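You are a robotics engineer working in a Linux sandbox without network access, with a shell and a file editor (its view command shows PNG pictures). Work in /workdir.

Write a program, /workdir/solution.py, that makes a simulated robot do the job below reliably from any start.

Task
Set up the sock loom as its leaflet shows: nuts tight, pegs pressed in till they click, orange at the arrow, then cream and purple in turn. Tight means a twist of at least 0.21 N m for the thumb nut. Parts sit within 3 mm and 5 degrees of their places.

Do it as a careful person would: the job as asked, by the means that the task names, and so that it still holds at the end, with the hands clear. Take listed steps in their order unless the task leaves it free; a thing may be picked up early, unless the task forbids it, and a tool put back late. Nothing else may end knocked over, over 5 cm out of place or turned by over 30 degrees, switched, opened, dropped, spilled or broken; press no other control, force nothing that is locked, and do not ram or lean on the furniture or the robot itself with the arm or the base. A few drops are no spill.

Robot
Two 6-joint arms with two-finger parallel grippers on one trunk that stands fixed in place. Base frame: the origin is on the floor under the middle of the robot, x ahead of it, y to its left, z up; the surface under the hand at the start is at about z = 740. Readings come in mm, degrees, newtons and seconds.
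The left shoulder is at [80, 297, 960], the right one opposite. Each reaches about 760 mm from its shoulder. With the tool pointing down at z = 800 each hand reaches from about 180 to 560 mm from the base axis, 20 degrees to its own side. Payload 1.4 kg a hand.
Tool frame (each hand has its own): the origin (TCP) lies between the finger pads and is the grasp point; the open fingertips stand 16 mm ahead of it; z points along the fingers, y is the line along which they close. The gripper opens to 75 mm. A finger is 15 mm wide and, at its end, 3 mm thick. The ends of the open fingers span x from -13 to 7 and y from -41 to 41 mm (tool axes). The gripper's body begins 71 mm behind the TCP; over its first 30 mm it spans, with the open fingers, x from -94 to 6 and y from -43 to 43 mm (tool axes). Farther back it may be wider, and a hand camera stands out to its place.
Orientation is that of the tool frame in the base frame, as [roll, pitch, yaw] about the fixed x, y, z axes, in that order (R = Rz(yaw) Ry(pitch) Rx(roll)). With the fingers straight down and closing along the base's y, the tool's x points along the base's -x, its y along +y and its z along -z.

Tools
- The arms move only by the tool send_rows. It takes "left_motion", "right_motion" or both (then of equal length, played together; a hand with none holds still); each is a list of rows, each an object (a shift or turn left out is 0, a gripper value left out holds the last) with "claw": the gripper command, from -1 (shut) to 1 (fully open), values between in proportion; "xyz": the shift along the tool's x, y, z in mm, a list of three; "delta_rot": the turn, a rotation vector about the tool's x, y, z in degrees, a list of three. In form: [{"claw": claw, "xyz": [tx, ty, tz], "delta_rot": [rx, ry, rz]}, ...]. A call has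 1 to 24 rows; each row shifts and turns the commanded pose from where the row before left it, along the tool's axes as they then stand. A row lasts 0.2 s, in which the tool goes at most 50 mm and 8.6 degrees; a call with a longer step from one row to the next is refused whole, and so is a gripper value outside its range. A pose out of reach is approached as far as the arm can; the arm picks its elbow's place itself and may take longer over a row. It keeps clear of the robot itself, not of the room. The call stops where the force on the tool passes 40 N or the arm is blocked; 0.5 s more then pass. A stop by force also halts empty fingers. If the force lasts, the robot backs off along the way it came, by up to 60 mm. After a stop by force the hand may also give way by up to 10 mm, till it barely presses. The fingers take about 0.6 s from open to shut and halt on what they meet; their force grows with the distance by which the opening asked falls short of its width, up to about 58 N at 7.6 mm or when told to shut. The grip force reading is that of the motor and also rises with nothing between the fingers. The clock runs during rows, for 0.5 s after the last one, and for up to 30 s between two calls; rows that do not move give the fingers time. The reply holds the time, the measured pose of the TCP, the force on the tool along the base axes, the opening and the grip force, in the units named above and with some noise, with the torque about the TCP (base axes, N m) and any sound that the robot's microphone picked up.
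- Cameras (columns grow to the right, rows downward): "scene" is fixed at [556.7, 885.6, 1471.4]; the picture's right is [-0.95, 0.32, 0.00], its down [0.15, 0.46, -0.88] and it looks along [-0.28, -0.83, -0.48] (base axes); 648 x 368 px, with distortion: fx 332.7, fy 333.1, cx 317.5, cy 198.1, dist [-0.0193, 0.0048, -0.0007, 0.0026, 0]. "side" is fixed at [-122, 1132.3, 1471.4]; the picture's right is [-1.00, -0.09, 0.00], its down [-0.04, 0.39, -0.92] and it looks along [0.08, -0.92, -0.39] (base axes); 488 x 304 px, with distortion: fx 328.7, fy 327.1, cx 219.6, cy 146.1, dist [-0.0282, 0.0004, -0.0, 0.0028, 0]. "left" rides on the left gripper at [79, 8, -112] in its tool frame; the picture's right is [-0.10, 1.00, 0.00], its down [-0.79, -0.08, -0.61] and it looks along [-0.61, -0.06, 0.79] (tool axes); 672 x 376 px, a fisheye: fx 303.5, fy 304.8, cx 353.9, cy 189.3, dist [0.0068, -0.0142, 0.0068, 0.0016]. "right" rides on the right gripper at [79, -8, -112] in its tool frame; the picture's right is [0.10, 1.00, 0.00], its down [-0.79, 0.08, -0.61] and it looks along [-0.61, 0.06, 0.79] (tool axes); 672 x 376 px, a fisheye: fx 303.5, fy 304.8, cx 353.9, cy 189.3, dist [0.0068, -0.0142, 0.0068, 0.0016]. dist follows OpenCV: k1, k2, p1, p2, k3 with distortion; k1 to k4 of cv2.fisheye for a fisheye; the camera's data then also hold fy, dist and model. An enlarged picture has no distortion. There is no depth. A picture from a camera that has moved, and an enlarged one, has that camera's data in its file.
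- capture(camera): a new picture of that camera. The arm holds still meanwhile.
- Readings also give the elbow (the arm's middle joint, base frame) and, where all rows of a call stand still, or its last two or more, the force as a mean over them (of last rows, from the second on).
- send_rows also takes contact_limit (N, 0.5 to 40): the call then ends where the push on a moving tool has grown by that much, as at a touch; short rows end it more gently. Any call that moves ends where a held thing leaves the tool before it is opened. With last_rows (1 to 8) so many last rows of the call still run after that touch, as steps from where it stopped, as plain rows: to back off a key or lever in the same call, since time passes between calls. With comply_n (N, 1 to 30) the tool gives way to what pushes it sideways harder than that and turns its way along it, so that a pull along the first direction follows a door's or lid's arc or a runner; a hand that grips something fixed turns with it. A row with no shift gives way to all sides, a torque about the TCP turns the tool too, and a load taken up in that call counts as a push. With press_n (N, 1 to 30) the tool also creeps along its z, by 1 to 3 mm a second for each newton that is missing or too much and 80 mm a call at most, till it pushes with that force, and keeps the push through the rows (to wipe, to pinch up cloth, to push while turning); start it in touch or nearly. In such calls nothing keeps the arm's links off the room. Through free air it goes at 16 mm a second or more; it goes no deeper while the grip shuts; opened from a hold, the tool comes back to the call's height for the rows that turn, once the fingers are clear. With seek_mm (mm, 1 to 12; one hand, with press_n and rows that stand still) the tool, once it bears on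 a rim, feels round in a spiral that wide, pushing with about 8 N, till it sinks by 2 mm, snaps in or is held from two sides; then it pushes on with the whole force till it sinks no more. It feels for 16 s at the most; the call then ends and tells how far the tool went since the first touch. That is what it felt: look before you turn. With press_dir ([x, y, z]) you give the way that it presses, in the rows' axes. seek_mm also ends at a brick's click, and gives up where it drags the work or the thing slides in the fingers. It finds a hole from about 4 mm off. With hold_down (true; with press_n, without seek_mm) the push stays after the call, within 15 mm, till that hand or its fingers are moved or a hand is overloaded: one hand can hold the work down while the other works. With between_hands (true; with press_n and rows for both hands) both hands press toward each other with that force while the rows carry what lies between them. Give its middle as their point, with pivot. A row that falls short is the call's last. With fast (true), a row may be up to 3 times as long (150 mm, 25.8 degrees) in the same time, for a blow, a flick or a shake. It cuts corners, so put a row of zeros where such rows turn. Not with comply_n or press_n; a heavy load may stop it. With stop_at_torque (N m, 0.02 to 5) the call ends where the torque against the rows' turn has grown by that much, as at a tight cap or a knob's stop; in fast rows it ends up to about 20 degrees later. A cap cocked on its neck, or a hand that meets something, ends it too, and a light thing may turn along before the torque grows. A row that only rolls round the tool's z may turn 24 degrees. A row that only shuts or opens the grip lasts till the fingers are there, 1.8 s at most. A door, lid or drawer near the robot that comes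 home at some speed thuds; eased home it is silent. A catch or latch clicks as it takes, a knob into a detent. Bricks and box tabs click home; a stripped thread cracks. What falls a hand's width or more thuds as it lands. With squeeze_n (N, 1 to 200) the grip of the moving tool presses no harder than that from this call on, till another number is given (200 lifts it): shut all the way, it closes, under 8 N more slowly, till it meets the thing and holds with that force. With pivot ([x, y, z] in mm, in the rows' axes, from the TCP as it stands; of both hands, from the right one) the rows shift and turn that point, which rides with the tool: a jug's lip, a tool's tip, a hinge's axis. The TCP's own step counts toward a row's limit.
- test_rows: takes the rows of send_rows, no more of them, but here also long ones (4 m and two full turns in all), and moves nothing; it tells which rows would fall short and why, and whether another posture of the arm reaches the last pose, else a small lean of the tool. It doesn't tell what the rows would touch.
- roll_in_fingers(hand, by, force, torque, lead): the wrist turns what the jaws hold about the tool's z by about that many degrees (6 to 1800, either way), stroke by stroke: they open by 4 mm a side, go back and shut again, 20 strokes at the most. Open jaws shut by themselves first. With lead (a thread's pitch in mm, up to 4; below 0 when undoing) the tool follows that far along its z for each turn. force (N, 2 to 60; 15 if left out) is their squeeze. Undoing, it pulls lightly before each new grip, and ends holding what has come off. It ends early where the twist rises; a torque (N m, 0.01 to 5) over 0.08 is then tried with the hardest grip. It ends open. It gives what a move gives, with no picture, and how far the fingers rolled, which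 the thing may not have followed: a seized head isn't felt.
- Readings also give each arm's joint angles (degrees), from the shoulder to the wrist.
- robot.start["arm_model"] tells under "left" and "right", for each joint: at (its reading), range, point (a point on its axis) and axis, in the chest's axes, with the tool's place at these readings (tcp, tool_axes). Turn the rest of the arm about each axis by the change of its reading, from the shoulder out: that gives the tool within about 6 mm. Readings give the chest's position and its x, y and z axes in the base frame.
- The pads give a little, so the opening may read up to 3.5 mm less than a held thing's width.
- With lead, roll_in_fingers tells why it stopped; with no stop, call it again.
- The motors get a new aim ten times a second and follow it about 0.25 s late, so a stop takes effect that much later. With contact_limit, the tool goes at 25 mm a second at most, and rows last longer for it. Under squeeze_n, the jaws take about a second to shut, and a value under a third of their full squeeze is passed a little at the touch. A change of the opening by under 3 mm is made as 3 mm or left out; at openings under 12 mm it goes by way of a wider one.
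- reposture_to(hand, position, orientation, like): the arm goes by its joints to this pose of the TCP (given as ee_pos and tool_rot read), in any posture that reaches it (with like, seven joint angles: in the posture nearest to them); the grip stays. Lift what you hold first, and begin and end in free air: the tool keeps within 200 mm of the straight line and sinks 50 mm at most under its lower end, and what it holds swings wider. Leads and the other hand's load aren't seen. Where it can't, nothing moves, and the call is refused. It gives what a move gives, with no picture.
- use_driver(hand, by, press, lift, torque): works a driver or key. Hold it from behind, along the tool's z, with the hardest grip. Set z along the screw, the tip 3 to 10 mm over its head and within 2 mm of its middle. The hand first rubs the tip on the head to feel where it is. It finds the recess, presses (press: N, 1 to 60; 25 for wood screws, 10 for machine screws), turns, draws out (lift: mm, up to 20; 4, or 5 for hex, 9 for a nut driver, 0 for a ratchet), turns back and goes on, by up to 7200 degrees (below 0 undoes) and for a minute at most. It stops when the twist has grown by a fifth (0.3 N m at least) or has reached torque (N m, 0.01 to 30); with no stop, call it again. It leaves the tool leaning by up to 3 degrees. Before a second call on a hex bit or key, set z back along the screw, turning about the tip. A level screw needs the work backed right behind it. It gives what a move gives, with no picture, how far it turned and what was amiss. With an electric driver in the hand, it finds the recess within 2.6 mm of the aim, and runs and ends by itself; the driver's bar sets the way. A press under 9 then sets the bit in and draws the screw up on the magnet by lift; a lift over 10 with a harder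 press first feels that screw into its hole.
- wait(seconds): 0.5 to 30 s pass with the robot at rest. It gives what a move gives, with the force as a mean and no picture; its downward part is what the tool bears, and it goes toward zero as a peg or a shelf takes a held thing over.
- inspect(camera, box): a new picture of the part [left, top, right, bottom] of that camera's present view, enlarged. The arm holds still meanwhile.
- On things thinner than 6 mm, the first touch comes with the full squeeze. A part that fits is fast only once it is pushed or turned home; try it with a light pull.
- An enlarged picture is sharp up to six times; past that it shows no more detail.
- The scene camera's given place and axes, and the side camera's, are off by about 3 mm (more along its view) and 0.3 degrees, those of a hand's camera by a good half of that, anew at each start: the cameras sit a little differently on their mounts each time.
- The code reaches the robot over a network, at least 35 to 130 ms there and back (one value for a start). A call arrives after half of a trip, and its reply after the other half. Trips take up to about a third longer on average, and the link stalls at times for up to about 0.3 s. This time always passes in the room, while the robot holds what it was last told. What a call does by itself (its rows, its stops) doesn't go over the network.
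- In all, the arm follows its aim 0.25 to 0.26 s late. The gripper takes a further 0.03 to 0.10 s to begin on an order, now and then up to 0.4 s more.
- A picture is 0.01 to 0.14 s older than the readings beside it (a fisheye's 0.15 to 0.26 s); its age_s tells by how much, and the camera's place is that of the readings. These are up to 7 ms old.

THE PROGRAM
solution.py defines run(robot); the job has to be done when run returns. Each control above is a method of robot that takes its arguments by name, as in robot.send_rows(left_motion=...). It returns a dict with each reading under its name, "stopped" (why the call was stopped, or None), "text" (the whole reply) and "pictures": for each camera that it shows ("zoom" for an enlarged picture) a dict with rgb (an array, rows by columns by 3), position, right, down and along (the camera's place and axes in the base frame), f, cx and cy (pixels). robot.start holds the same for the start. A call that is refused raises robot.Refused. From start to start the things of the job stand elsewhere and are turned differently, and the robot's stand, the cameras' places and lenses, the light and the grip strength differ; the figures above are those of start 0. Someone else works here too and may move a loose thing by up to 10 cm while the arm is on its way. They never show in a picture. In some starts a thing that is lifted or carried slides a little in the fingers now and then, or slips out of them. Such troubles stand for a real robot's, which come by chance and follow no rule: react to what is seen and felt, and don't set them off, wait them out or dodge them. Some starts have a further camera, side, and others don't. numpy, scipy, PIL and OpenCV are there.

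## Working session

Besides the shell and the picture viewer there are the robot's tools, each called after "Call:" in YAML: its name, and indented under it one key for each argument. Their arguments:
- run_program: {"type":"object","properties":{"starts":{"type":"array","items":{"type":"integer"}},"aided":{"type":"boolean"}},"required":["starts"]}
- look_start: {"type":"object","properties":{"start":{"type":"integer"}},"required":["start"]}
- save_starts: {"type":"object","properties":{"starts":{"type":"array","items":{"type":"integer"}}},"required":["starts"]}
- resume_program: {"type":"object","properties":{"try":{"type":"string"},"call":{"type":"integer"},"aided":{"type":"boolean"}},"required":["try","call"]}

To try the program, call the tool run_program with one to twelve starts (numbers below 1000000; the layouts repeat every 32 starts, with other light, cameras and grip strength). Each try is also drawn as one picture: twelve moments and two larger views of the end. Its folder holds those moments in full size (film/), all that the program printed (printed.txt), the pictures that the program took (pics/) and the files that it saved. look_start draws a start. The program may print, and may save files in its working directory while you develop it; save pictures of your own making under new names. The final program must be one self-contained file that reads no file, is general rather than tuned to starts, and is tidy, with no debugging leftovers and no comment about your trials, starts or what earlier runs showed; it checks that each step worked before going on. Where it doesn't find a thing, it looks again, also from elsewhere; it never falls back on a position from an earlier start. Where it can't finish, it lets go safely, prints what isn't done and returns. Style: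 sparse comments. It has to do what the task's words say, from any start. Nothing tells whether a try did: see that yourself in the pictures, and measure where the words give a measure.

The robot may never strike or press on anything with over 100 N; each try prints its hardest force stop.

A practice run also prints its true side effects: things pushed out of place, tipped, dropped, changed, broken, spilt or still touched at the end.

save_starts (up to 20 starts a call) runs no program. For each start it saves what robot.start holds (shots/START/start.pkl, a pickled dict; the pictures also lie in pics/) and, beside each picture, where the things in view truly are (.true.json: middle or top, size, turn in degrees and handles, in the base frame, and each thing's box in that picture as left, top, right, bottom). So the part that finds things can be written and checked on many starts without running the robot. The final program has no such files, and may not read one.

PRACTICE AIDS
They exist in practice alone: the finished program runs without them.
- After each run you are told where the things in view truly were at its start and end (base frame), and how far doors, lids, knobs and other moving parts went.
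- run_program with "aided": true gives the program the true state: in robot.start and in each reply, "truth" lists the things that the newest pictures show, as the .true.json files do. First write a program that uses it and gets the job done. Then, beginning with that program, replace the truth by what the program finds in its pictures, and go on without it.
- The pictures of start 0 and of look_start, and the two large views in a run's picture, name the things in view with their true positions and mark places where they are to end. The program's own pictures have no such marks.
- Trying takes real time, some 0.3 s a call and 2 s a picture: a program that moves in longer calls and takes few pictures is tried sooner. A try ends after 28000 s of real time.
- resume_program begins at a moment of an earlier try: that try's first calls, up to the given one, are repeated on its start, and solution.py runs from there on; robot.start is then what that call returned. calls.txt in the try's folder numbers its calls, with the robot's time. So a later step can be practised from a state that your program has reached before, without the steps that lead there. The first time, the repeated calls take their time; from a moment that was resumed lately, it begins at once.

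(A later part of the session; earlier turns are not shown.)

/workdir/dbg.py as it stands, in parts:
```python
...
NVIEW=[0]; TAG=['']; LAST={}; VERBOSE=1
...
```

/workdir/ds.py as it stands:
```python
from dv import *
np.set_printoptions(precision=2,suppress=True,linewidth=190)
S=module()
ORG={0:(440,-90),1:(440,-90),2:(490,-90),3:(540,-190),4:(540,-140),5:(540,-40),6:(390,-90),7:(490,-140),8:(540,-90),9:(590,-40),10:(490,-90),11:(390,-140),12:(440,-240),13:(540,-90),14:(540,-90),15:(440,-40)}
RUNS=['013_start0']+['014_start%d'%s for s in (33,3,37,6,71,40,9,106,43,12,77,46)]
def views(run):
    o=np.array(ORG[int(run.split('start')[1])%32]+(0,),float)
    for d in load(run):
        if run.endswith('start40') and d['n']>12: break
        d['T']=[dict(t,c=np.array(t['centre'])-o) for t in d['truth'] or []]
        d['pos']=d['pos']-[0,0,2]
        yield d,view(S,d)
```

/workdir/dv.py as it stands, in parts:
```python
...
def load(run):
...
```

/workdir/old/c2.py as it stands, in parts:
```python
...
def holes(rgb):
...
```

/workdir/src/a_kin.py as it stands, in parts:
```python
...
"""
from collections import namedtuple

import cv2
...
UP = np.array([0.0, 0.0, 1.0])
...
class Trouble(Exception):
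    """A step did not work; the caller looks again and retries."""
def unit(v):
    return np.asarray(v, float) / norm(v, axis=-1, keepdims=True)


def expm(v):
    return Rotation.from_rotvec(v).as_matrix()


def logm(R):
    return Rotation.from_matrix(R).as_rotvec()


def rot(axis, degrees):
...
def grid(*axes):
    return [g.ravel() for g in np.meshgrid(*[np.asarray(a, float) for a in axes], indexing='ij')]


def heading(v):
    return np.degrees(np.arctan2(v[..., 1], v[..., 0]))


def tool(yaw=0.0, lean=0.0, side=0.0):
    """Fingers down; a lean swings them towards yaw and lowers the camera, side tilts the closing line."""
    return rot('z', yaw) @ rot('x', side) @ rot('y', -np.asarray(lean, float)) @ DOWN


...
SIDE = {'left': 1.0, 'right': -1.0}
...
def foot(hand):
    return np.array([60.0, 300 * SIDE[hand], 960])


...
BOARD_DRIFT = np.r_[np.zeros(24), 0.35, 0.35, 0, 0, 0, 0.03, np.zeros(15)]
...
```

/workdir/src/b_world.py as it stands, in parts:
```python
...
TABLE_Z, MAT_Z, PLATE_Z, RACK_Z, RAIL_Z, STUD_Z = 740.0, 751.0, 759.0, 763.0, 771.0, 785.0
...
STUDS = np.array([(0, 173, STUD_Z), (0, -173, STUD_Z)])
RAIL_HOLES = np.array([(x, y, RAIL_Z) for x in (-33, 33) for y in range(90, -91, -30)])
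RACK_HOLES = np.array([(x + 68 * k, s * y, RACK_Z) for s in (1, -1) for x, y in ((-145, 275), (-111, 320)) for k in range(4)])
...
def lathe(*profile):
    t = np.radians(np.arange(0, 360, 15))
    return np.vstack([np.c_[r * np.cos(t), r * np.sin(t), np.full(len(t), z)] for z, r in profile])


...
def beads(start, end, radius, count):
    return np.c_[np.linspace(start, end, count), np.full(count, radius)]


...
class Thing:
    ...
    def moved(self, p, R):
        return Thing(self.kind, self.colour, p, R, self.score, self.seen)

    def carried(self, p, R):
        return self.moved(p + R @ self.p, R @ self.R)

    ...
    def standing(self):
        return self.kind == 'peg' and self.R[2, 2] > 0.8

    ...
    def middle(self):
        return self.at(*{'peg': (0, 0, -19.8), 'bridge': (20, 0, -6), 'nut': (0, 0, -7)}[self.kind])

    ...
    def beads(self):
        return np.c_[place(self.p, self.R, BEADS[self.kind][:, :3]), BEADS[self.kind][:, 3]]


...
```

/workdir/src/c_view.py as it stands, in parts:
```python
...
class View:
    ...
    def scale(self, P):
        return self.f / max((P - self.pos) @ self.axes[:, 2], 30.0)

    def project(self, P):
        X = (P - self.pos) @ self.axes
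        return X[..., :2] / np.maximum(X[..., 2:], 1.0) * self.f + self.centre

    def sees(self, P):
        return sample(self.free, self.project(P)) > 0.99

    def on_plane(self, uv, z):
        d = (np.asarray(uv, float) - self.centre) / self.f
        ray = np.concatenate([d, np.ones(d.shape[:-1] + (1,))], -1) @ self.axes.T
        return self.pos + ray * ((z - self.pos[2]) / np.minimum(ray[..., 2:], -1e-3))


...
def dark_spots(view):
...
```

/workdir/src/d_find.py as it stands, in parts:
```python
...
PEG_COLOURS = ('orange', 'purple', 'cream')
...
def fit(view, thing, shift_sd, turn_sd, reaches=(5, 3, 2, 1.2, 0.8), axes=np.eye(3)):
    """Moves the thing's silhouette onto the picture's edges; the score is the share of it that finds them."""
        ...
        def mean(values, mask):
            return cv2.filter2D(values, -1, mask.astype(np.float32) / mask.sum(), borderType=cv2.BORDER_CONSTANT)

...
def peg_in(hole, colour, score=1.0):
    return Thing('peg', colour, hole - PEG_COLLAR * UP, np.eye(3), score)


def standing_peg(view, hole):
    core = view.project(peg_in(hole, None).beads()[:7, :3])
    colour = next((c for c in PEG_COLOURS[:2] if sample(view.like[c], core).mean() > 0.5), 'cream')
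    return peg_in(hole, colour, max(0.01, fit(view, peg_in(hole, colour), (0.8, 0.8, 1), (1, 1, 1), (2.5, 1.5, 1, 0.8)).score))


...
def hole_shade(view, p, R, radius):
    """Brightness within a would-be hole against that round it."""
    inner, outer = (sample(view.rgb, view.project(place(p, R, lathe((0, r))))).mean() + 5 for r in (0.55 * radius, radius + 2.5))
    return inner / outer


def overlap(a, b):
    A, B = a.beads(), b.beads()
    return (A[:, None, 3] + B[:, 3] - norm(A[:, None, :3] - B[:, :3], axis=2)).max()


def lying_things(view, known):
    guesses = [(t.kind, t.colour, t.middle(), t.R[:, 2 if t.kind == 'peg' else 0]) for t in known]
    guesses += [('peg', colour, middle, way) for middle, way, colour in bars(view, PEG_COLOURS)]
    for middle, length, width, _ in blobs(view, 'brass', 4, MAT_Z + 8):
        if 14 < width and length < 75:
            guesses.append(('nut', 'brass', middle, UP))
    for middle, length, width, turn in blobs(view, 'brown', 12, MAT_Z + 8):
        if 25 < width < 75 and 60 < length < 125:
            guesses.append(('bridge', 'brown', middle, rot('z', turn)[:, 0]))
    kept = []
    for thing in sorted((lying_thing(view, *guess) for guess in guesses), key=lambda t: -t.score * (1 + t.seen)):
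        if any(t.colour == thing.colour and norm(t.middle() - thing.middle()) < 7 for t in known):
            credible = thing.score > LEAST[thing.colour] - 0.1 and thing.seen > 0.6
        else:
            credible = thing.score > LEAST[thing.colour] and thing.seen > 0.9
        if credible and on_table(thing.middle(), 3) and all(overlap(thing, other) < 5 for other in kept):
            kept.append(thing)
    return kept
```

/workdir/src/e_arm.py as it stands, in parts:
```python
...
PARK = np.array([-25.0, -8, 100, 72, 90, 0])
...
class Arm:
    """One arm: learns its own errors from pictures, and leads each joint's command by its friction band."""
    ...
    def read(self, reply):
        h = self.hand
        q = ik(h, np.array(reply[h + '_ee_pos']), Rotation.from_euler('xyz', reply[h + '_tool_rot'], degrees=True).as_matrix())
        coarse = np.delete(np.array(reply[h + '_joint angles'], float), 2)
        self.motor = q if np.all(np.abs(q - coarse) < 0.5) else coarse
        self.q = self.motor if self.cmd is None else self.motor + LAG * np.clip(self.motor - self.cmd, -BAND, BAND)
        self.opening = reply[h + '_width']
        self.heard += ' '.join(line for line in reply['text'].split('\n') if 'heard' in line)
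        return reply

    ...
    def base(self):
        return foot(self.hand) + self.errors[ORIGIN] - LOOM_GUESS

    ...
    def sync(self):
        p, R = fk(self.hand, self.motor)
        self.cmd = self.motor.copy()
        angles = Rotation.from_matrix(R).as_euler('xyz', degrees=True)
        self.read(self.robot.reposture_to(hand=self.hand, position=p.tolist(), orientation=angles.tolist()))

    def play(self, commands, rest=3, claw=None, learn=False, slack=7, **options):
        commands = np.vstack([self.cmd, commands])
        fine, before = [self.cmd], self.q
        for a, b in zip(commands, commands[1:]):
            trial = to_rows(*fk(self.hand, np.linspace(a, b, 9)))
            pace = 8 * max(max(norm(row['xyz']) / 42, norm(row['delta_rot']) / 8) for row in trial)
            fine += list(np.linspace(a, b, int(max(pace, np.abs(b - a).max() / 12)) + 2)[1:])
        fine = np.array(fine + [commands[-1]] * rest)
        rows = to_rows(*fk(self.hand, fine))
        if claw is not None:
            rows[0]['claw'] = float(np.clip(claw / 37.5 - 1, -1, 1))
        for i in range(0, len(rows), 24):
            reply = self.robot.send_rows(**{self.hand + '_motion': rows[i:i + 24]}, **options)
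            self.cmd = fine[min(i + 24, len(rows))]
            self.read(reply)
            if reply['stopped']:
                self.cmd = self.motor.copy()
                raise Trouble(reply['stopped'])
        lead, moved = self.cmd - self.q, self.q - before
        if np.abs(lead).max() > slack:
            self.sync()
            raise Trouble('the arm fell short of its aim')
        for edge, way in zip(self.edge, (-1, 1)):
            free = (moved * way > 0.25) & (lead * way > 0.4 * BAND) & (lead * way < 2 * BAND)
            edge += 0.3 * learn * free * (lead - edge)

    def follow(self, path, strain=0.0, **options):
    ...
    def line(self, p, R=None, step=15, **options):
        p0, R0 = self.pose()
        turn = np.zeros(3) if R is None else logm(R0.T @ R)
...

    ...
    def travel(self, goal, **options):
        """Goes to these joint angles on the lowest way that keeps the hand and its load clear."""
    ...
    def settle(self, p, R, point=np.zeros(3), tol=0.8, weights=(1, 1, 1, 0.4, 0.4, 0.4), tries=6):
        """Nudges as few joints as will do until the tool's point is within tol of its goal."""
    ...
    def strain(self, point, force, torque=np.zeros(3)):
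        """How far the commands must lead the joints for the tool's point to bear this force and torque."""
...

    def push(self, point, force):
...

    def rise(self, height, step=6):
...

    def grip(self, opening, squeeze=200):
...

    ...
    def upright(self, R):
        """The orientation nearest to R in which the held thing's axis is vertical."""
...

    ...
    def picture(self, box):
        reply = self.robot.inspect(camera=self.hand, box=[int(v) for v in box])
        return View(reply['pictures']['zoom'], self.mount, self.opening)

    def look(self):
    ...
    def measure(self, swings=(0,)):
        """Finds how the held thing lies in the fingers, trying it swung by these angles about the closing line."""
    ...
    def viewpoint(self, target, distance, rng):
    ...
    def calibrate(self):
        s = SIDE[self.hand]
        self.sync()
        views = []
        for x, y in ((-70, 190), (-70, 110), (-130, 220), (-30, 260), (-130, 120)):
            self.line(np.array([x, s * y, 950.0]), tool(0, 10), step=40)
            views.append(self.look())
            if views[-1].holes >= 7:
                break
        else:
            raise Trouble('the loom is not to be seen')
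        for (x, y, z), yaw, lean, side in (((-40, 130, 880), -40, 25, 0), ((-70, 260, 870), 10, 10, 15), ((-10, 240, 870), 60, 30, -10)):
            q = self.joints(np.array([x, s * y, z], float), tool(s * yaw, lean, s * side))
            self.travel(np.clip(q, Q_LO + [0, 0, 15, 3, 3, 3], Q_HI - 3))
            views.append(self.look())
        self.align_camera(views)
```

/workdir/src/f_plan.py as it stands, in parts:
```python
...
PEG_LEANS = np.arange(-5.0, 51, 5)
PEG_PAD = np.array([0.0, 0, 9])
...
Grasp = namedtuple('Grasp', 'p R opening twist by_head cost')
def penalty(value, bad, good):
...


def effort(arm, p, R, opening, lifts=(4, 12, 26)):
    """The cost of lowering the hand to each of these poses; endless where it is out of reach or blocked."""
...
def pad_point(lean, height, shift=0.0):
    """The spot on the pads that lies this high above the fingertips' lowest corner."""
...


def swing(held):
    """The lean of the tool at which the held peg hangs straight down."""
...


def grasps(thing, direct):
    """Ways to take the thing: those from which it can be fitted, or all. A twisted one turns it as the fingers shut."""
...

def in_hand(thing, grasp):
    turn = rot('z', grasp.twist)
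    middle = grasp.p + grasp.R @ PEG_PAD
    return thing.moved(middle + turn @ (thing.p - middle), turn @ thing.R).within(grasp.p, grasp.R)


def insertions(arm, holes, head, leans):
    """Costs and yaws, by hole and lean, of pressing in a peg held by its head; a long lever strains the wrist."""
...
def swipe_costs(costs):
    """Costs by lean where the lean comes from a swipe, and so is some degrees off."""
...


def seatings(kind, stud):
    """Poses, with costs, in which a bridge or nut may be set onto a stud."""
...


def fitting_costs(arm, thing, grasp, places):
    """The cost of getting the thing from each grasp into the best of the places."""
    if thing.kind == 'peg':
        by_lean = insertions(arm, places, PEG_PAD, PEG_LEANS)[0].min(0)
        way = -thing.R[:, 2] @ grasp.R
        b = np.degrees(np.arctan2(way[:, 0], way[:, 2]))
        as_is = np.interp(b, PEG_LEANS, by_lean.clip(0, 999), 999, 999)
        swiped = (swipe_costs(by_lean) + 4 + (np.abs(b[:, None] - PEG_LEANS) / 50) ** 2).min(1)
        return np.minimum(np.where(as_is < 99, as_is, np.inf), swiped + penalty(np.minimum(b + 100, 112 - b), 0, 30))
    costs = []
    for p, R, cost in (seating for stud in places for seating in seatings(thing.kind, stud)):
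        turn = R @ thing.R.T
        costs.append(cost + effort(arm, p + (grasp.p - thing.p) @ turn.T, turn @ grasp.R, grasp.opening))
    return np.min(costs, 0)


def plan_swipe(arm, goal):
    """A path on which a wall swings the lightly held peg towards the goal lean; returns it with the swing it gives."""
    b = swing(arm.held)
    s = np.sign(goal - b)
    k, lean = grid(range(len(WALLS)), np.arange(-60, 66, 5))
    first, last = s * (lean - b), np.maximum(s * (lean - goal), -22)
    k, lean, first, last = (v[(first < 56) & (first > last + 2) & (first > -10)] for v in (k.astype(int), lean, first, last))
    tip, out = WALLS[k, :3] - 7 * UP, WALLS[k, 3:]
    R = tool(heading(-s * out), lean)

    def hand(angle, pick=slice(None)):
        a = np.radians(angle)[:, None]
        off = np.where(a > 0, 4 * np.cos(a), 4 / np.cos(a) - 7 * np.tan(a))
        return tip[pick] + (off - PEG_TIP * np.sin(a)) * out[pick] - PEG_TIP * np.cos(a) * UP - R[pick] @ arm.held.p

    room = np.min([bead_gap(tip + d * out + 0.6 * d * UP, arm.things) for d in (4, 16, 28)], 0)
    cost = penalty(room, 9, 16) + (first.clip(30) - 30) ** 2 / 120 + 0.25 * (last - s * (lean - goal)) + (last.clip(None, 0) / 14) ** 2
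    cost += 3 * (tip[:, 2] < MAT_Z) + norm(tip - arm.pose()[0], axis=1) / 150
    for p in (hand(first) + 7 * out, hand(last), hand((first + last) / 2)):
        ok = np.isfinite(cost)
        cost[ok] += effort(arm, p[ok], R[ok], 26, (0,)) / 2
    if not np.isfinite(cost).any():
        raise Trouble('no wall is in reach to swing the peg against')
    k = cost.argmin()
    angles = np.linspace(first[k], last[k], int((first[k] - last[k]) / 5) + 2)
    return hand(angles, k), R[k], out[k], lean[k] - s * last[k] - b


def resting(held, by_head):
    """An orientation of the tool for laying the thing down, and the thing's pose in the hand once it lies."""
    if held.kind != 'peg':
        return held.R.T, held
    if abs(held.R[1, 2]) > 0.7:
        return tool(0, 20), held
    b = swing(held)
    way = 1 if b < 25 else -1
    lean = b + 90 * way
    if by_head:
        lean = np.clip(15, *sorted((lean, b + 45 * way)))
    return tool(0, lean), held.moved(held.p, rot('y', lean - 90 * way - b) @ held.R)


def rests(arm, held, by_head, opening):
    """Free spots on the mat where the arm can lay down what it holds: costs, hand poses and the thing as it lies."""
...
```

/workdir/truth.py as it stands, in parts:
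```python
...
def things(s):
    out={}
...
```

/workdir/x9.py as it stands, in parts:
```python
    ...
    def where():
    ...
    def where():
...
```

```bash
cd /workdir && python3 - <<'EOF'
def sub(f,a,b):
    s=open(f).read(); assert s.count(a)==1,(f,a,s.count(a)); open(f,'w').write(s.replace(a,b))
P='src/f_plan.py'
s=open(P).read()
a=s.index("def fitting_costs"); b=s.index("def plan_swipe")
s=s[:a]+'''def fitter(arm, colour, places):
    """Gives the function that tells the cost of getting a thing from each grasp into the best of these places."""
    def rigid(thing, grasp):
        costs = []
        for p, R, cost in (seating for stud in places for seating in seatings(thing.kind, stud)):
            turn = R @ thing.R.T
            costs.append(cost + effort(arm, p + (grasp.p - thing.p) @ turn.T, turn @ grasp.R, grasp.opening, (4, 14)))
        return np.min(costs, 0)

    def swung(thing, grasp):
        way = -thing.R[:, 2] @ grasp.R
        b = np.degrees(np.arctan2(way[:, 0], way[:, 2]))
        as_is = np.interp(b, PEG_LEANS, by_lean.clip(0, 999), 999, 999)
        swiped = (swipe_costs(by_lean) + 4 + (np.abs(b[:, None] - PEG_LEANS) / 50) ** 2).min(1)
        return np.minimum(np.where(as_is < 99, as_is, np.inf), swiped + penalty(np.minimum(b + 100, 112 - b), 0, 30))

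    if colour not in PEG_COLOURS:
        return rigid
    by_lean = insertions(arm, places, PEG_PAD, PEG_LEANS)[0].min(0)
    return swung


def strokes(arm, top):
    """The longest run of hand poses in which the arm can turn a nut clockwise, and the pads' spot on it."""
    best, yaws = (0, None, None), heading(top - arm.base()) + np.arange(110, -111, -10)
    for lean in range(0, 41, 5):
        R, pad = tool(yaws, lean), pad_point(lean, 6.5)
        fine = np.r_[False, effort(arm, top - 5 * UP - R @ pad, R, 42, (4,)) < 6, False]
        for start, end in np.nonzero(np.diff(fine))[0].reshape(-1, 2):
            merit = min(end - start - 1, 18) * (1 - lean / 70)
            if merit > best[0]:
                best = merit, R[start:end], pad
    return best


'''+s[b:]
s=s.replace("way = 1 if b < 25 else -1","way = 1 if b < 5 else -1")
s=s.replace("def in_hand(thing, grasp):",'''def some(grasp, which):
    return Grasp(*(values[which] for values in grasp))


def apart(grasp, p, R):
    """How unlike the pose each grasp is; 1 is about 10 mm or 10 degrees."""
    return norm(grasp.p - p, axis=-1) / 10 + norm(grasp.R - R, axis=(-2, -1)) * 4


def in_hand(thing, grasp):''')
open(P,'w').write(s)
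EOF
cat > src/g_job.py <<'EOF'
# ---------------------------------------------------------------- the job

PEG_HOLES = np.vstack([RAIL_HOLES, (0, 119, RAIL_Z), (0, -119, RAIL_Z)])
PLACES = {'brown': STUDS, 'brass': STUDS, 'orange': PEG_HOLES[[0]], 'purple': PEG_HOLES[[2, 4, 6, 7, 9, 11, 13]],
          'cream': PEG_HOLES[[1, 3, 5, 8, 10, 12, 14, 15]]}
NAMES = {'brown': 'bridge', 'brass': 'thumb nut', 'orange': 'orange peg', 'purple': 'purple peg', 'cream': 'cream peg'}
HOVER = 34.0
NUT_TOP = RAIL_Z + 15


class Job:
    def __init__(self, robot):
        self.things = [peg_in(hole, None, 0.0) for hole in RACK_HOLES]
        self.arms = [Arm(robot, hand, self.things) for hand in SIDE]
        self.arm = self.arms[1]
        self.rng = np.random.default_rng(0)
        self.failed, self.tight, self.grasp, self.relays = [], [], None, 0

    def use(self, arm):
        if arm is not self.arm:
            self.arm.travel(PARK)
            self.arm, arm.cov = arm, arm.cov + np.diag(4 * BOARD_DRIFT) ** 2

    def loose(self, colour):
        return [t for t in self.things if t.colour == colour and not t.fixed]

    def open_places(self, colour):
        fitted = [t.p for t in self.things if t.fixed and t.colour == colour]
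        return [place for place in PLACES[colour] if all(norm((place - p)[:2]) > 6 for p in fitted)]

    def fix(self, thing):
        thing.fixed = True
        self.things.append(thing)

    def forget(self, gone):
        self.things[:] = [t for t in self.things if t not in gone]

    # -- knowing where things are

    def observe(self):
        view = self.arm.look()
        if norm(np.sqrt(np.diag(view.cov)[:3])) < 8:
            self.note_standing(view)
            self.note_lying(view)
        return view

    def note_standing(self, view):
        sites = [(hole, None) for hole in RACK_HOLES] + [(hole, c) for c in PEG_COLOURS for hole in self.open_places(c)]
        for hole, due in sites:
            if unit(view.pos - hole)[2] < 0.6 or not view.sees(hole + lathe((0, 7))).all():
                continue
            there = [t for t in self.things if t.standing() and norm((t.p - hole)[:2]) < 5]
            if hole_shade(view, hole, np.eye(3), 4.2) < 0.6:
                self.forget(there)
            elif view.sees(hole + 44 * UP) and (there or due):
                peg = standing_peg(view, hole)
                if due and peg.colour == due:
                    peg = max((fit(view, peg_in(hole + z * UP, due), (1, 1, 2), (2, 2, 2), (2.5, 1.5, 1, 0.8)) for z in (0, 6)),
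                              key=lambda t: t.score)
                if peg.score > max([t.score for t in there], default=0.7) and due in (None, peg.colour):
                    self.forget(there)
                    self.things.append(peg)

    def note_lying(self, view):
        lying = [t for t in self.things if not t.fixed and not t.standing()]
        shown = {t: view.sees(t.beads()[:, :3]).mean() * (unit(view.pos - t.p)[2] > 0.6) for t in lying}
        raised = [t for t in self.things if t not in lying and t.colour]
        if self.arm.held:
            raised.append(self.arm.held.carried(*self.arm.pose()))
        screens = view.project(np.vstack([STUDS] + [t.beads()[:, :3] for t in raised]))

        def screened(thing, reach):
            return norm(screens - view.project(thing.middle()), axis=1).min() < reach * view.scale(thing.middle())

        missing = [t for t in lying if shown[t] == 1 and not screened(t, 25)]
        for thing in lying_things(view, [t for t in lying if shown[t] > 0.7]):
            rivals = [t for t in self.things if t in lying and overlap(t, thing) > 5]
            same = any(t.colour == thing.colour and np.abs(logm(t.R @ thing.R.T)).max() < 9 and alike(t, thing) for t in rivals)
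            if screened(thing, 7):
                continue
            missing = [t for t in missing if t not in rivals]
            if same or all(thing.score > t.score - 0.05 or shown[t] == 1 and not alike(t, thing, True) for t in rivals):
                self.forget(rivals)
                self.things.append(thing)
        self.forget(missing)

    def scan(self, targets, distance=310):
        views = []
        for target in targets:
            patch = target + np.stack(grid((-55, 0, 55), (-55, 0, 55), [0]), -1)
            if views and np.any([v.sees(patch) & (unit(v.pos - patch)[:, 2] > 0.8) for v in views], 0).all():
                continue
            arms = sorted(self.arms, key=lambda arm: norm((arm.base() - target)[:2]) - 170 * (arm is self.arm))
            for arm, away in itertools.product(arms, (distance, 0.8 * distance)):
                q = arm.viewpoint(target, away, self.rng)
                if q is not None:
                    self.use(arm)
                    arm.travel(q)
                    views.append(self.observe())
                    break

    def survey(self, side, distance=310):
        self.scan([np.array([x, side * y, 757.0]) + self.rng.uniform(-1, 1, 3) * [310 - distance, 310 - distance, 0] / 2
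                   for y in (400, 290, 180, 60) for x in (-165, -50, 75)], distance)

    def search(self, near):
        offsets = [(0, 0, 0), (-75, -75, 0), (75, -75, 0), (75, 75, 0), (-75, 75, 0)]
        self.scan(np.clip(near + np.array(offsets), (-190, -440, 757), (110, 410, 757)), 280)

    # -- choosing

    def choose(self, arm, thing, fitting, like=None, limit=np.inf):
        """The cheapest grasp from which the thing can be fitted, or with no fitting given, just moved."""
        grasp = grasps(thing, fitting is not None)
        grasp = some(grasp, grasp.cost < limit)
        cost = grasp.cost + sum(7 * np.exp(-(apart(grasp, p, R) / 2) ** 2) for hand, p, R in self.failed if hand == arm.hand)
        cost = cost + effort(arm, grasp.p, grasp.R, grasp.opening)
        if fitting and np.isfinite(cost).any():
            ok = np.argsort(cost)[:min(np.isfinite(cost).sum(), 250)]
            cost, rest = np.full(len(cost), np.inf), cost[ok] + fitting(thing, some(grasp, ok))
            cost[ok] = rest
        stay = 0 if like is None else 4 * apart(grasp, like.p, like.R)
        return some(grasp._replace(cost=cost), (cost + stay).argmin())

    def best_rest(self, arm, held, grasp, fitters):
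        """Where to lay the thing down so that one of the arms can fit it from there."""
        cost, p, R, lying = rests(arm, held, grasp.by_head, grasp.opening)
        best = np.inf, None, None, None
        for k in np.argsort(cost + 2.5 * self.rng.gumbel(size=len(cost)))[:50]:
            if cost[k] < best[0]:
                there = lying.carried(p[k], R[k])
                onward = min(self.choose(other, there, fitters[other], limit=1.5).cost for other in self.arms)
                total = cost[k] + min(onward, 60 + abs(there.p[1] + arm.base()[1] - 300 * SIDE[arm.hand]) / 20)
                best = min(best, (total, p[k], R[k], lying), key=lambda option: option[0])
        return best

    def advance(self, colour, places):
        """Fits one thing of this colour, or brings one to where it can be fitted from."""
        fitters = {arm: fitter(arm, colour, places) for arm in self.arms}
        ways = [(self.choose(arm, t, fitters[arm]), arm, t) for t in self.loose(colour) for arm in self.arms]
        ways.sort(key=lambda way: way[0].cost + (way[1] is not self.arm) - 5 * min(way[2].score, 0.8))
        for grasp, arm, thing in ways:
            cost, fitting = grasp.cost, fitters[arm]
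            for carrier in self.arms if cost > 20 else ():
                carry = self.choose(carrier, thing, None)
                if carry.cost + 12 < cost:
                    total = carry.cost + self.best_rest(carrier, in_hand(thing, carry), carry, fitters)[0] + 6 + 5 * self.relays
                    if total < cost:
                        cost, grasp, arm, fitting = total, carry, carrier, None
            if np.isfinite(cost):
                break
        else:
            raise Trouble('no %s can be taken' % NAMES[colour])
        self.pick(arm, thing, grasp, fitting)
        self.relays = 0 if fitting else self.relays + 1
        if fitting is None:
            self.lay(fitters)
        elif thing.kind == 'peg':
            self.fit_peg(places)
        else:
            self.fit_on_stud(places)

    # -- handling

    def pick(self, arm, thing, grasp, fitting):
        self.use(arm)
        for _ in range(4):
            self.grasp = grasp
            arm.grip(max(grasp.opening, 48))
            arm.travel(arm.joints(grasp.p + HOVER * UP, grasp.R))
            self.observe()
            near = [t for t in self.loose(thing.colour) if norm(t.middle() - thing.middle()) < 25]
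            if not near:
                raise Trouble('the %s is not where it was' % NAMES[thing.colour])
            thing = min(near, key=lambda t: norm(t.middle() - thing.middle()))
            grasp = self.choose(arm, thing, fitting, grasp)
            if not np.isfinite(grasp.cost):
                raise Trouble('the %s cannot be taken as planned' % NAMES[thing.colour])
            if apart(grasp, self.grasp.p, self.grasp.R) < 1.6:
                break
        else:
            raise Trouble('no steady plan for the grasp')
        self.grasp = grasp
        arm.grip(grasp.opening)
        arm.line(grasp.p + 17 * UP, grasp.R, step=8)
        arm.settle(grasp.p + 17 * UP, grasp.R, PEG_PAD, tol=1.0, tries=3)
        arm.line(grasp.p + 0.7 * UP, grasp.R, step=2.5)
        if norm(arm.settle(grasp.p, grasp.R, PEG_PAD, tol=0.9, tries=3)[:3]) > 3.5:
            raise Trouble('the fingers do not get down')
        p, R = arm.pose()
        arm.grip(0, 25)
        if not 7 < arm.opening < grasp.opening - 3:
            raise Trouble('the fingers did not shut on the %s' % NAMES[thing.colour])
        self.forget([thing])
        arm.held = in_hand(thing, grasp._replace(p=p, R=R))
        arm.rise(14, step=4)
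        arm.rise(16)

    def release(self, opening):
        self.arm.held = None
        self.arm.grip(opening)
        self.arm.rise(HOVER)

    def lay(self, fitters):
        arm = self.arm
        cost, p, R, lying = self.best_rest(arm, arm.held, self.grasp, fitters)
        if not np.isfinite(cost):
            raise Trouble('there is no room to lay it down')
        turn = logm(arm.held.R @ lying.R.T)
        path = np.array([p + R @ (lying.foot() - lying.moved(lying.p, expm(turn * t) @ lying.R).foot()) for t in np.linspace(1, 0, 10)])
        arm.travel(arm.joints(path[0] + 20 * UP, R))
        self.observe()
        arm.line(path[0] + 8 * UP, R, step=6)
        if norm(turn) > 0.03:
            arm.grip(0, 8)
        arm.line(path[0] + UP, R, step=2.5)
        arm.follow(arm.joints(path + 0.7 * UP, np.broadcast_to(R, (len(path), 3, 3))))
        self.things.append(lying.carried(*arm.pose()))
        self.release(self.grasp.opening)
        self.observe()

    def swipe(self, goal):
        arm = self.arm
        path, R, out, gain = plan_swipe(arm, goal)
        arm.travel(arm.joints(path[0] + 7 * out + 16 * UP, R))
        self.observe()
        arm.grip(0, 5)
        arm.line(path[0] + 7 * out + UP, R, step=3)
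        arm.settle(path[0] + 7 * out, R, PEG_PAD, tol=1.0, tries=2)
        path = np.vstack([path[0] + 3 * out, path])
        arm.follow(arm.joints(path, np.broadcast_to(R, (len(path), 3, 3))))
        arm.settle(path[-1], R, PEG_PAD, tol=1.2, tries=2)
        arm.line(path[-1] + 5 * out, R, step=3)
        arm.grip(0)
        arm.held = arm.held.moved(arm.held.p, rot('y', gain) @ arm.held.R)
        arm.rise(25)
        if arm.measure() < 0.8 and arm.measure((-gain, -gain / 2, -15, 0, 15)) < 0.55:
            raise Trouble('the peg is not to be made out in the fingers')

    def fit_peg(self, holes):
        arm = self.arm
        for attempt in range(12):
            for swipes in range(4):
                cost, yaw = insertions(arm, holes, arm.held.p, [swing(arm.held)])
                swiped = swipe_costs(insertions(arm, holes, arm.held.p, PEG_LEANS)[0].min(0))
                if cost.min() < swiped.min() + 4 + 3 * swipes or not np.isfinite(swiped.min()):
                    break
                self.swipe(PEG_LEANS[swiped.argmin()])
            if not np.isfinite(cost.min()):
                raise Trouble('the peg cannot be brought to a hole')
            hole, yaw = holes[cost.argmin()], yaw.flat[cost.argmin()]
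            R = arm.upright(tool(yaw, swing(arm.held)))
            arm.grip(0)
            arm.travel(arm.joints(hole + 15 * UP - R @ arm.held.foot(), R))
            view = arm.look()
            arm.measure()
            seen = view.on_plane(dark_spots(view)[:, :2], RAIL_Z)
            aim = min([hole] + list(seen), key=lambda P: 2.5 if P is hole else norm(P - hole))
            arm.heard = ''
            if self.enter(aim, yaw, (0, 0, 1.2, -1.2)[attempt % 4]) and self.press():
                self.fix(peg_in(aim, arm.held.colour))
                return self.release(25)
            arm.line(arm.pose()[0] + (hole[2] + 12 - arm.tip()[2]) * UP, step=4)
        raise Trouble('the peg does not go in')

    def enter(self, hole, yaw, aside):
        """Lands the tip tilted beyond the hole, drags it in and straightens it; tells whether it sank."""
        arm = self.arm
        out, across, _ = rot('z', yaw).T
        R, tip, t = arm.upright(tool(yaw, swing(arm.held))), arm.held.foot(), np.linspace(0, 1, 5)[1:, None]
        leaning = expm(-across * np.radians(8) * (1 - np.vstack([0, t]))) @ R
        start = hole + aside * across + 2 * out - leaning[0] @ tip
        arm.line(start + 3 * UP, leaning[0], step=5)
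        arm.settle(start + 3 * UP, leaning[0], tip, tol=0.7, weights=(1, 1, 0.5, 0.3, 0.3, 0.1), tries=4)
        arm.line(start - 2 * UP, leaning[0], step=2)
        drag = arm.joints(start - 2 * UP - t * (6 * out + 2 * UP), leaning[[0] * 4])
        straighten = arm.joints(hole + aside * (1 - t) * across - (4 + 3 * t) * UP - (4 - 3 * t) * out - leaning[1:] @ tip, leaning[1:])
        arm.follow(np.vstack([drag, straighten]), arm.strain(tip, -2 * UP))
        arm.look()
        return 'snap' in arm.heard or arm.tip()[2] < hole[2] - 1.8

    def press(self):
        arm = self.arm
        tip, R = arm.held.foot(), arm.pose()[1]
        for force in (4, 8, 12, 16, 20, 24, 28):
            if 'snap' in arm.heard or norm(logm(arm.pose()[1] @ R.T)) > 0.2:
                break
            arm.push(tip, force)
        arm.push(tip, force / 3)
        arm.push(tip, 0)
        if 'snap' not in arm.heard:
            arm.look()
        return 'snap' in arm.heard or arm.tip()[2] < RAIL_Z - 9

    def fit_on_stud(self, studs):
        arm, kind = self.arm, self.arm.held.kind
        arm.measure()
        options = [(stud, p, R, cost) for stud in studs for p, R, cost in seatings(kind, stud)]
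        turned = np.array([R @ arm.held.R.T for _, _, R, _ in options])
        cost = effort(arm, np.array([option[1] for option in options]) - turned @ arm.held.p, turned, self.grasp.opening, (4, 14))
        if not np.isfinite(cost.min()):
            raise Trouble('the %s cannot be brought to a stud' % kind)
        stud, _, pose, _ = options[np.argmin(cost + [option[3] for option in options])]

        def hand(height, aside=np.zeros(3), twist=0.0):
            R = rot('z', twist) @ pose @ arm.held.R.T
            return stud + aside + height * UP - R @ arm.held.foot(), R

        for attempt in range(12):
            if attempt % 3 == 0:
                arm.travel(arm.joints(*hand(14)))
                arm.look()
                arm.measure()
            aside = rot('z', 137 * attempt) @ [0.25 * np.sqrt(attempt), 0, 0]
            arm.line(*hand(3, aside), step=5)
            arm.settle(*hand(3, aside), arm.held.foot(), tol=0.5, weights=(1, 1, 0.5, 0.5, 0.5, 0.6), tries=4)
            arm.line(*hand(-6.5, aside), step=2)
            if arm.tip()[2] < stud[2] - 3.8:
                break
        else:
            raise Trouble('the %s does not go onto the stud' % kind)
        if kind == 'nut':
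            arm.line(*hand(-9), step=2)
            seated = arm.held.moved(stud + 7.5 * UP, np.eye(3))
        else:
            for twist in (0, 2, -2, 3.5, -3.5, 5, -5):
                arm.line(*hand(-19, twist=twist), step=2.5)
                if arm.tip()[2] < RAIL_Z - 3:
                    break
            else:
                raise Trouble('the bridge does not go between the rails')
            arm.line(*hand(-27), step=2.5)
            seated = arm.held.moved(stud - 14 * UP, rot('z', -90 * np.sign(stud[1])))
        arm.push(arm.held.foot(), 0)
        self.fix(seated)
        self.release(self.grasp.opening)

    def tighten(self, stud):
        nut = next(t for t in self.things if t.fixed and t.kind == 'nut' and norm((t.p - stud)[:2]) < 6)
        arm = max(self.arms, key=lambda arm: strokes(arm, stud + UP)[0])
        _, turns, pad = strokes(arm, stud + UP)
        if turns is None:
            raise Trouble('the nut is out of reach')
        self.use(arm)
        turns = turns[0] @ turns[0].T @ rot('z', -np.arange(0, 10 * len(turns) - 9, 5.0)) @ turns[0]

        def joints(steps, lift=0.0):
            return arm.joints(nut.p + (lift - 5) * UP - turns[steps] @ pad, turns[steps])

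        arm.grip(44)
        arm.travel(joints(0, 25))
        arm.look()
        arm.line(nut.p - 5 * UP - turns[0] @ pad, turns[0], step=4)
        readings, total, strained = [], 0, 0
        while total < 12 * 360:
            arm.settle(nut.p - 5 * UP - turns[0] @ pad, turns[0], pad, tol=1.2, tries=3)
            arm.grip(0, 30 + strained // 12)
            if not 23 < arm.opening < 31:
                raise Trouble('the fingers missed the nut')
            k, twist = 0, 0.0
            while k < len(turns) - 1:
                steps = np.arange(k, min(k + (2 if strained else 9), len(turns)))[1:]
                nut.p[2] = max(NUT_TOP, nut.p[2] - 5 * len(steps) / 360)
                arm.follow(joints(steps), slack=10)
                k, total = steps[-1], total + 5 * len(steps)
                twist = arm.twist - (np.median(readings) if len(readings) > 4 else 0.15)
                readings.append(arm.twist)
                strained = strained + 1 if twist > 0.11 or 0 < strained else 0
                if twist > 0.33:
                    self.tight.append(tuple(stud))
                    nut.p[2] = NUT_TOP
                    arm.play([arm.motor], rest=2)
                    return self.release(44)
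            arm.grip(44)
            arm.follow(joints(np.r_[k:0:-2, 0]))
        raise Trouble('the nut does not tighten')

    def recover(self):
        arm = self.arm
        arm.sync()
        near = arm.pose()[0] if self.grasp is None or arm.held else self.grasp.p
        if self.grasp is not None:
            self.failed.append((arm.hand, self.grasp.p, self.grasp.R))
        if arm.held and arm.opening > 5:
            arm.rise(30)
            self.lay({other: fitter(other, arm.held.colour, self.open_places(arm.held.colour)) for other in self.arms})
        else:
            self.release(arm.opening + 10 if arm.opening < 30 else arm.opening)
            self.search(near)
        self.grasp = None

    def attempt(self, action, *arguments):
        try:
            action(*arguments)
            self.grasp = None
        except Trouble as trouble:
            print('Trouble:', trouble)
            for _ in range(3):
                try:
                    return self.recover()
                except Trouble as again:
                    print('Trouble:', again)

    def work(self):
        self.arm.sync()
        for arm in self.arms:
            self.use(arm)
            arm.calibrate()
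        for side in (-1, 1):
            self.attempt(self.survey, side)
        for colour in PLACES:
            surveys = 0
            for _ in range(6 * len(PLACES[colour]) + 8):
                places = self.open_places(colour)
                if not places or surveys > 4:
                    break
                if self.loose(colour):
                    self.attempt(self.advance, colour, places)
                else:
                    surveys += 1
                    self.attempt(self.survey, (1, -1)[(colour == 'cream') == surveys % 2], 260)
                for stud in STUDS if colour == 'brass' else ():
                    if tuple(stud) not in self.tight and not any(np.array_equal(stud, s) for s in self.open_places(colour)):
                        self.attempt(self.tighten, stud)
        self.arm.travel(PARK)


def run(robot):
    Job(robot).work()
EOF
python3 - <<'EOF'
def sub(f,a,b):
    s=open(f).read(); assert s.count(a)==1,(f,a,s.count(a)); open(f,'w').write(s.replace(a,b))
sub('/workdir/src/a_kin.py',"from collections import namedtuple\n","import itertools\nfrom collections import namedtuple\n")
sub('/workdir/src/g_job.py',"same = any(t.colour == thing.colour and np.abs(logm(t.R @ thing.R.T)).max() < 9 and alike(t, thing) for t in rivals)","same = any(alike(t, thing) for t in rivals)")
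sub('/workdir/src/g_job.py',"all(thing.score > t.score - 0.05 or shown[t] == 1 and not alike(t, thing, True) for t in rivals)","all(thing.score > t.score - 0.05 or shown[t] == 1 and norm(t.middle() - thing.middle()) > 7 for t in rivals)")
sub('/workdir/src/g_job.py',"turns = turns[0] @ turns[0].T @ rot('z'","turns = rot('z'")
sub('/workdir/src/d_find.py',"def lying_things(","""def alike(a, b):
    return a.colour == b.colour and norm(a.p - b.p) < 8


def lying_things(""")
sub('/workdir/src/e_arm.py',"        self.opening = reply[h + '_width']\n","        self.opening, self.twist = reply[h + '_width'], reply[h + '_torque'][2]\n")
sub('/workdir/src/g_job.py',"        self.arm.sync()\n        for arm in self.arms:\n            self.use(arm)","        for arm in self.arms:\n            arm.sync()\n        for arm in self.arms:\n            self.use(arm)")
sub('/workdir/src/e_arm.py',"        self.sync()\n        views = []","        views = []")
EOF
cat > dbg2.py <<'EOF'
# ---- job tracing
import traceback
def T(): return 't%.0f'%LAST.get('t',0)
def deg(R):
    y=heading(R[:,1])-90; Q=rot('z',-y)@R
    return 'yaw %.0f lean %.0f side %.0f'%((y+180)%360-180,np.degrees(np.arctan2(Q[0,2],-Q[2,2])),np.degrees(np.arcsin(R[2,1])))
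def desc(t): return '%s%s %s h%.0f e%.0f s%.2f'%(t.colour,' STAND' if t.standing() else '',t.middle(),heading(-t.R[:,2] if t.kind=='peg' else t.R[:,0]),np.degrees(np.arcsin(t.R[2,2 if t.kind=='peg' else 0])),t.score)
def wrap(cls,name,before=None,after=None):
    f=getattr(cls,name)
    def g(self,*a,**k):
        old=TAG[0]
        if cls is Job and name!='observe': TAG[0]=name
        if before: before(self,*a,**k)
        try: r=f(self,*a,**k)
        finally: TAG[0]=old
        if after: after(self,r,*a,**k)
        return r
    setattr(cls,name,g)
def held(a):
    h=a.held; return 'p %s b %.1f side %.1f'%(h.p,swing(h),np.degrees(np.arcsin(-h.R[1,2]))) if h.kind=='peg' else 'p %s'%h.p
wrap(Job,'pick',lambda s,arm,t,g,f:print(T(),'PICK' if f else 'CARRY',arm.hand,desc(t),deg(g.R),'open %d tw %d cost %.1f'%(g.opening,g.twist,g.cost),'head' if g.by_head else '','v%d'%NVIEW[0]),
     lambda s,r,arm,t,g,f:print('   got w %.1f'%arm.opening,held(arm),'' if apart(s.grasp,g.p,g.R)<1 else 'replanned '+deg(s.grasp.R)))
wrap(Job,'swipe',lambda s,goal:print('   swipe to',goal,'from %.0f'%swing(s.arm.held)))
_ps=plan_swipe
def plan_swipe(arm,goal):
    r=_ps(arm,goal); print('      wall',r[0][-1],deg(r[1]),'gain %.0f n %d'%(r[3],len(r[0]))); return r
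wrap(Arm,'measure',None,lambda a,r,*x:print('      measure %.2f'%r,held(a),'v%d'%(NVIEW[0]-1)))
def pre_enter(s,hole,yaw,aside):
    look=s.arm.look
    def l(): LAST['rel']=s.arm.tip()-hole; del s.arm.look; return look()
    s.arm.look=l
wrap(Job,'enter',pre_enter,lambda s,r,hole,yaw,aside:print('   enter',hole,'yaw %.0f aside %.1f'%(yaw,aside),'read',rot('z',-yaw)@LAST['rel'],'seen',rot('z',-yaw)@(s.arm.tip()-hole),'IN' if r else 'miss'))
def pre_push(a,point,force): LAST['F']=max(LAST.get('F',0),force)
wrap(Arm,'push',pre_push)
wrap(Job,'press',lambda s:LAST.update(F=0),lambda s,r:print('   press F',LAST['F'],'depth %.1f'%(s.arm.tip()[2]-RAIL_Z),'snap' in s.arm.heard,'OK' if r else 'FAIL'))
wrap(Job,'lay',None,lambda s,r,f:print('   laid',deg(s.arm.pose()[1]),s.arm.pose()[0]))
wrap(Job,'fit_on_stud',None,lambda s,r,f:print('   on stud',deg(s.arm.pose()[1]),T()))
wrap(Job,'tighten',lambda s,stud:(LAST.update(tw=[]),print(T(),'tighten',stud)),lambda s,r,stud:print('   tight',s.arm.hand,deg(s.arm.pose()[1]),len(LAST['tw']),np.array(LAST['tw'][-14:]).round(2).tolist()))
wrap(Arm,'follow',None,lambda a,r,*x,**k:LAST['tw'].append(a.twist) if k.get('slack')==10 else None)
wrap(Job,'survey',None,lambda s,r,*a:print(T(),'survey',{c:len(s.loose(c)) for c in list(PLACES)+[None]},'v%d'%NVIEW[0]))
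wrap(Job,'recover',lambda s:print('   recover',T(),s.arm.pose()[0],'w',s.arm.opening,'v%d'%NVIEW[0]))
wrap(Job,'fit_peg')
def logged_things(s,r):
    with open('after.pkl','ab') as fh: pickle.dump((r.n,[(t.kind,t.colour,t.p,t.R,t.score) for t in s.things]),fh)
wrap(Job,'observe',None,logged_things)
def summary(s,r): print('END',T(),'open',{c:len(s.open_places(c)) for c in PLACES},'tight',len(s.tight),'fails',len(s.failed),'cpu %.0f'%time.process_time())
wrap(Job,'work',None,summary)
EOF
python3 - <<'EOF'
s=open('/workdir/dv.py').read()
s=s.replace("""    return V
def view""","""    try:
        f=open(f'/workdir/runs/{run}/after.pkl','rb')
        while True:
            n,T=pickle.load(f); V[n]['things']=T
    except (EOFError,FileNotFoundError): pass
    for d in V:
        if d.get('held'):
            k,c,p,R,s=d['held'];P,Q=d['tool'];d['things']=d['things']+[(k,c,P+Q@p,Q@R,s)]
    return V
def view""")
open('/workdir/dv.py','w').write(s)
EOF
./build.sh dbg.py dbg2.py && cat > t1.py <<'EOF'
from ds import *
import time
class Fake:
    start=None
class A(S.Arm):
    def __init__(s,hand,things,o):
        s.hand=hand;s.things=things;s.errors=np.zeros(len(S.ERROR_SD));s.errors[S.ORIGIN]=S.LOOM_GUESS-np.array(o+(0,));s.slop=np.zeros(6);s.q=S.PARK;s.opening=30;s.held=None
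def job(o):
    j=S.Job.__new__(S.Job);j.things=[];j.arms=[A(h,j.things,o) for h in S.SIDE];j.arm=j.arms[0];j.rng=np.random.default_rng(0);j.failed=[];j.relays=0;return j
if __name__=='__main__':
  print(len(S.WALLS))
  for o in ((440,-90),(590,-40),(440,-240),(390,-140),(540,-190)):
    j=job(o);print(o)
    for a in j.arms:
        t=time.time();c=S.insertions(a,S.PEG_HOLES,S.PEG_PAD,S.PEG_LEANS)[0];print(a.hand,c.min(1).round(0),S.PEG_LEANS[c.argmin(1)],'%.1f'%(time.time()-t))
        print('   strokes',[(round(r[0],1),r[1] is not None and len(r[1])) for r in [S.strokes(a,s+S.UP) for s in S.STUDS]])
        for b,goal in ((-70,15),(100,15),(-80,35),(0,35)):
            a.held=S.Thing('peg','cream',S.PEG_PAD,S.rot('y',b)@np.diag([1,-1,-1.]));t=time.time()
            p,R,out,gain=S.plan_swipe(a,goal);print('   swipe',b,goal,p[-1].round(0),out[:2],'gain',gain,len(p),'%.1f'%(time.time()-t),end=';')
        print()
EOF
python3 t1.py
```

```text
167
(440, -90)
left [0. 0. 0. 0. 1. 2. 3. 0. 0. 1. 2. 3. 5. 6. 0. 6.] [10. 10. 10. 15. 20. 25. 30. 15. 15. 20. 25. 30. 35. 40. 10. 40.] 0.4
   strokes [(18.0, 23), (0, False)]
   swipe -70 15 [-142.  326.  807.] [0. 1.] gain 67.0 15 0.2;   swipe 100 15 [-134.  272.  804.] [ 0. -1.] gain -67.0 15 0.1;   swipe -80 35 [-142.  325.  806.] [0. 1.] gain 67.0 15 0.2;   swipe 0 35 [-142.  345.  809.] [0. 1.] gain 35.0 9 0.3;
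right [0. 0. 0. 0. 0. 0. 0. 0. 0. 0. 0. 0. 0. 0. 0. 0.] [10. 10. 10. 10. 10. 10. 10. 15. 10. 10. 10. 10. 10. 10. 10. 10.] 0.5
   strokes [(np.float64(9.0), 15), (18.0, 23)]
   swipe -70 15 [-152. -309.  807.] [-1.  0.] gain 67.0 15 0.2;   swipe 100 15 [-134. -323.  804.] [ 0. -1.] gain -67.0 15 0.1;   swipe -80 35 [-150. -309.  806.] [-1.  0.] gain 67.0 15 0.2;   swipe 0 35 [-142. -250.  809.] [0. 1.] gain 35.0 9 0.3;
(590, -40)
left [ 1.  2.  3.  4.  5.  6.  8.  5.  6.  6.  8. 11. 14. inf  2. inf] [20. 25. 30. 30. 35. 40. 45. 35. 40. 40. 45. 50. 50. -5. 25. -5.] 0.1
   strokes [(np.float64(7.7), 13), (0, False)]
   swipe -70 15 [-142.  326.  807.] [0. 1.] gain 67.0 15 0.1;   swipe 100 15 [-134.  272.  804.] [ 0. -1.] gain -67.0 15 0.1;   swipe -80 35 [-142.  325.  806.] [0. 1.] gain 67.0 15 0.1;   swipe 0 35 [-142.  345.  809.] [0. 1.] gain 35.0 9 0.3;
right [5. 3. 2. 2. 1. 1. 0. 9. 8. 6. 5. 5. 3. 3. 8. 1.] [35. 30. 25. 25. 20. 20. 15. 45. 40. 40. 35. 35. 30. 30. 45. 20.] 0.2
   strokes [(0, False), (np.float64(10.0), 15)]
   swipe -70 15 [-134. -326.  807.] [ 0. -1.] gain 67.0 15 0.1;   swipe 100 15 [-134. -323.  804.] [ 0. -1.] gain -67.0 15 0.1;   swipe -80 35 [-134. -325.  806.] [ 0. -1.] gain 67.0 15 0.1;   swipe 0 35 [-171. -309.  809.] [-1.  0.] gain 35.0 9 0.3;
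(440, -240)
left [ 2.  3.  5.  6.  9. 18. inf  5.  6.  8. 11. inf inf inf  2. inf] [25. 30. 35. 40. 45. 50. -5. 35. 40. 45. 50. -5. -5. -5. 25. -5.] 0.1
   strokes [(np.float64(11.4), 17), (0, False)]
   swipe -70 15 [-142.  326.  807.] [0. 1.] gain 67.0 15 0.1;   swipe 100 15 [-134.  272.  804.] [ 0. -1.] gain -67.0 15 0.1;   swipe -80 35 [-142.  325.  806.] [0. 1.] gain 67.0 15 0.1;   swipe 0 35 [-142.  345.  809.] [0. 1.] gain 35.0 9 0.2;
right [0. 0. 0. 0. 0. 0. 0. 0. 0. 0. 0. 0. 0. 0. 0. 0.] [10. 10. 10. 10. 10. 10. 10. 10. 10. 10. 10. 10. 10. 10. 10. 10.] 0.7
   strokes [(18.0, 23), (18.0, 23)]
   swipe -70 15 [-142. -269.  807.] [0. 1.] gain 67.0 15 0.2;   swipe 100 15 [ -39. -109.  812.] [1. 0.] gain -67.0 15 0.2;   swipe -80 35 [-142. -270.  806.] [0. 1.] gain 67.0 15 0.1;   swipe 0 35 [-142. -250.  809.] [0. 1.] gain 35.0 9 0.3;
(390, -140)
left [0. 0. 0. 0. 1. 3. 5. 0. 0. 1. 2. 3. 5. 6. 0. 8.] [10. 10. 10. 15. 20. 30. 35. 10. 15. 20. 25. 30. 35. 40. 10. 45.] 0.3
   strokes [(18.0, 23), (0, False)]
   swipe -70 15 [-94. 326. 807.] [0. 1.] gain 67.0 15 0.2;   swipe 100 15 [-110.  272.  804.] [ 0. -1.] gain -67.0 15 0.1;   swipe -80 35 [-94. 325. 806.] [0. 1.] gain 67.0 15 0.1;   swipe 0 35 [-94. 345. 809.] [0. 1.] gain 35.0 9 0.3;
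right [0. 0. 0. 0. 0. 0. 0. 0. 0. 0. 0. 0. 0. 0. 0. 0.] [10. 10. 10. 10. 10. 10. 10. 10. 10. 10. 10. 10. 10. 10. 10. 10.] 0.7
   strokes [(18.0, 23), (18.0, 23)]
   swipe -70 15 [ -94. -269.  807.] [0. 1.] gain 67.0 15 0.2;   swipe 100 15 [-110. -323.  804.] [ 0. -1.] gain -67.0 15 0.1;   swipe -80 35 [ -94. -270.  806.] [0. 1.] gain 67.0 15 0.1;   swipe 0 35 [ -94. -250.  809.] [0. 1.] gain 35.0 9 0.2;
(540, -190)
left [ 3.  5.  6.  9. 11. inf inf  8. 10. 13. inf inf inf inf  5. inf] [30. 35. 40. 45. 50. -5. -5. 45. 45. 50. -5. -5. -5. -5. 35. -5.] 0.0
   strokes [(np.float64(6.0), 13), (0, False)]
   swipe -70 15 [-142.  326.  807.] [0. 1.] gain 67.0 15 0.1;   swipe 100 15 [-134.  272.  804.] [ 0. -1.] gain -67.0 15 0.1;   swipe -80 35 [-142.  325.  806.] [0. 1.] gain 72.0 16 0.1;   swipe 0 35 [-142.  345.  809.] [0. 1.] gain 35.0 9 0.2;
right [0. 0. 0. 0. 0. 0. 0. 1. 1. 0. 0. 0. 0. 0. 0. 0.] [10. 10. 10. 10. 10. 10. 10. 20. 20. 15. 15. 15. 15. 15. 15. 10.] 0.5
   strokes [(np.float64(6.9), 13), (16.7, 23)]
   swipe -70 15 [-142. -269.  807.] [0. 1.] gain 67.0 15 0.2;   swipe 100 15 [-134. -323.  804.] [ 0. -1.] gain -67.0 15 0.1;   swipe -80 35 [-142. -270.  806.] [0. 1.] gain 67.0 15 0.1;   swipe 0 35 [-171. -286.  809.] [-1.  0.] gain 35.0 9 0.3;
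```

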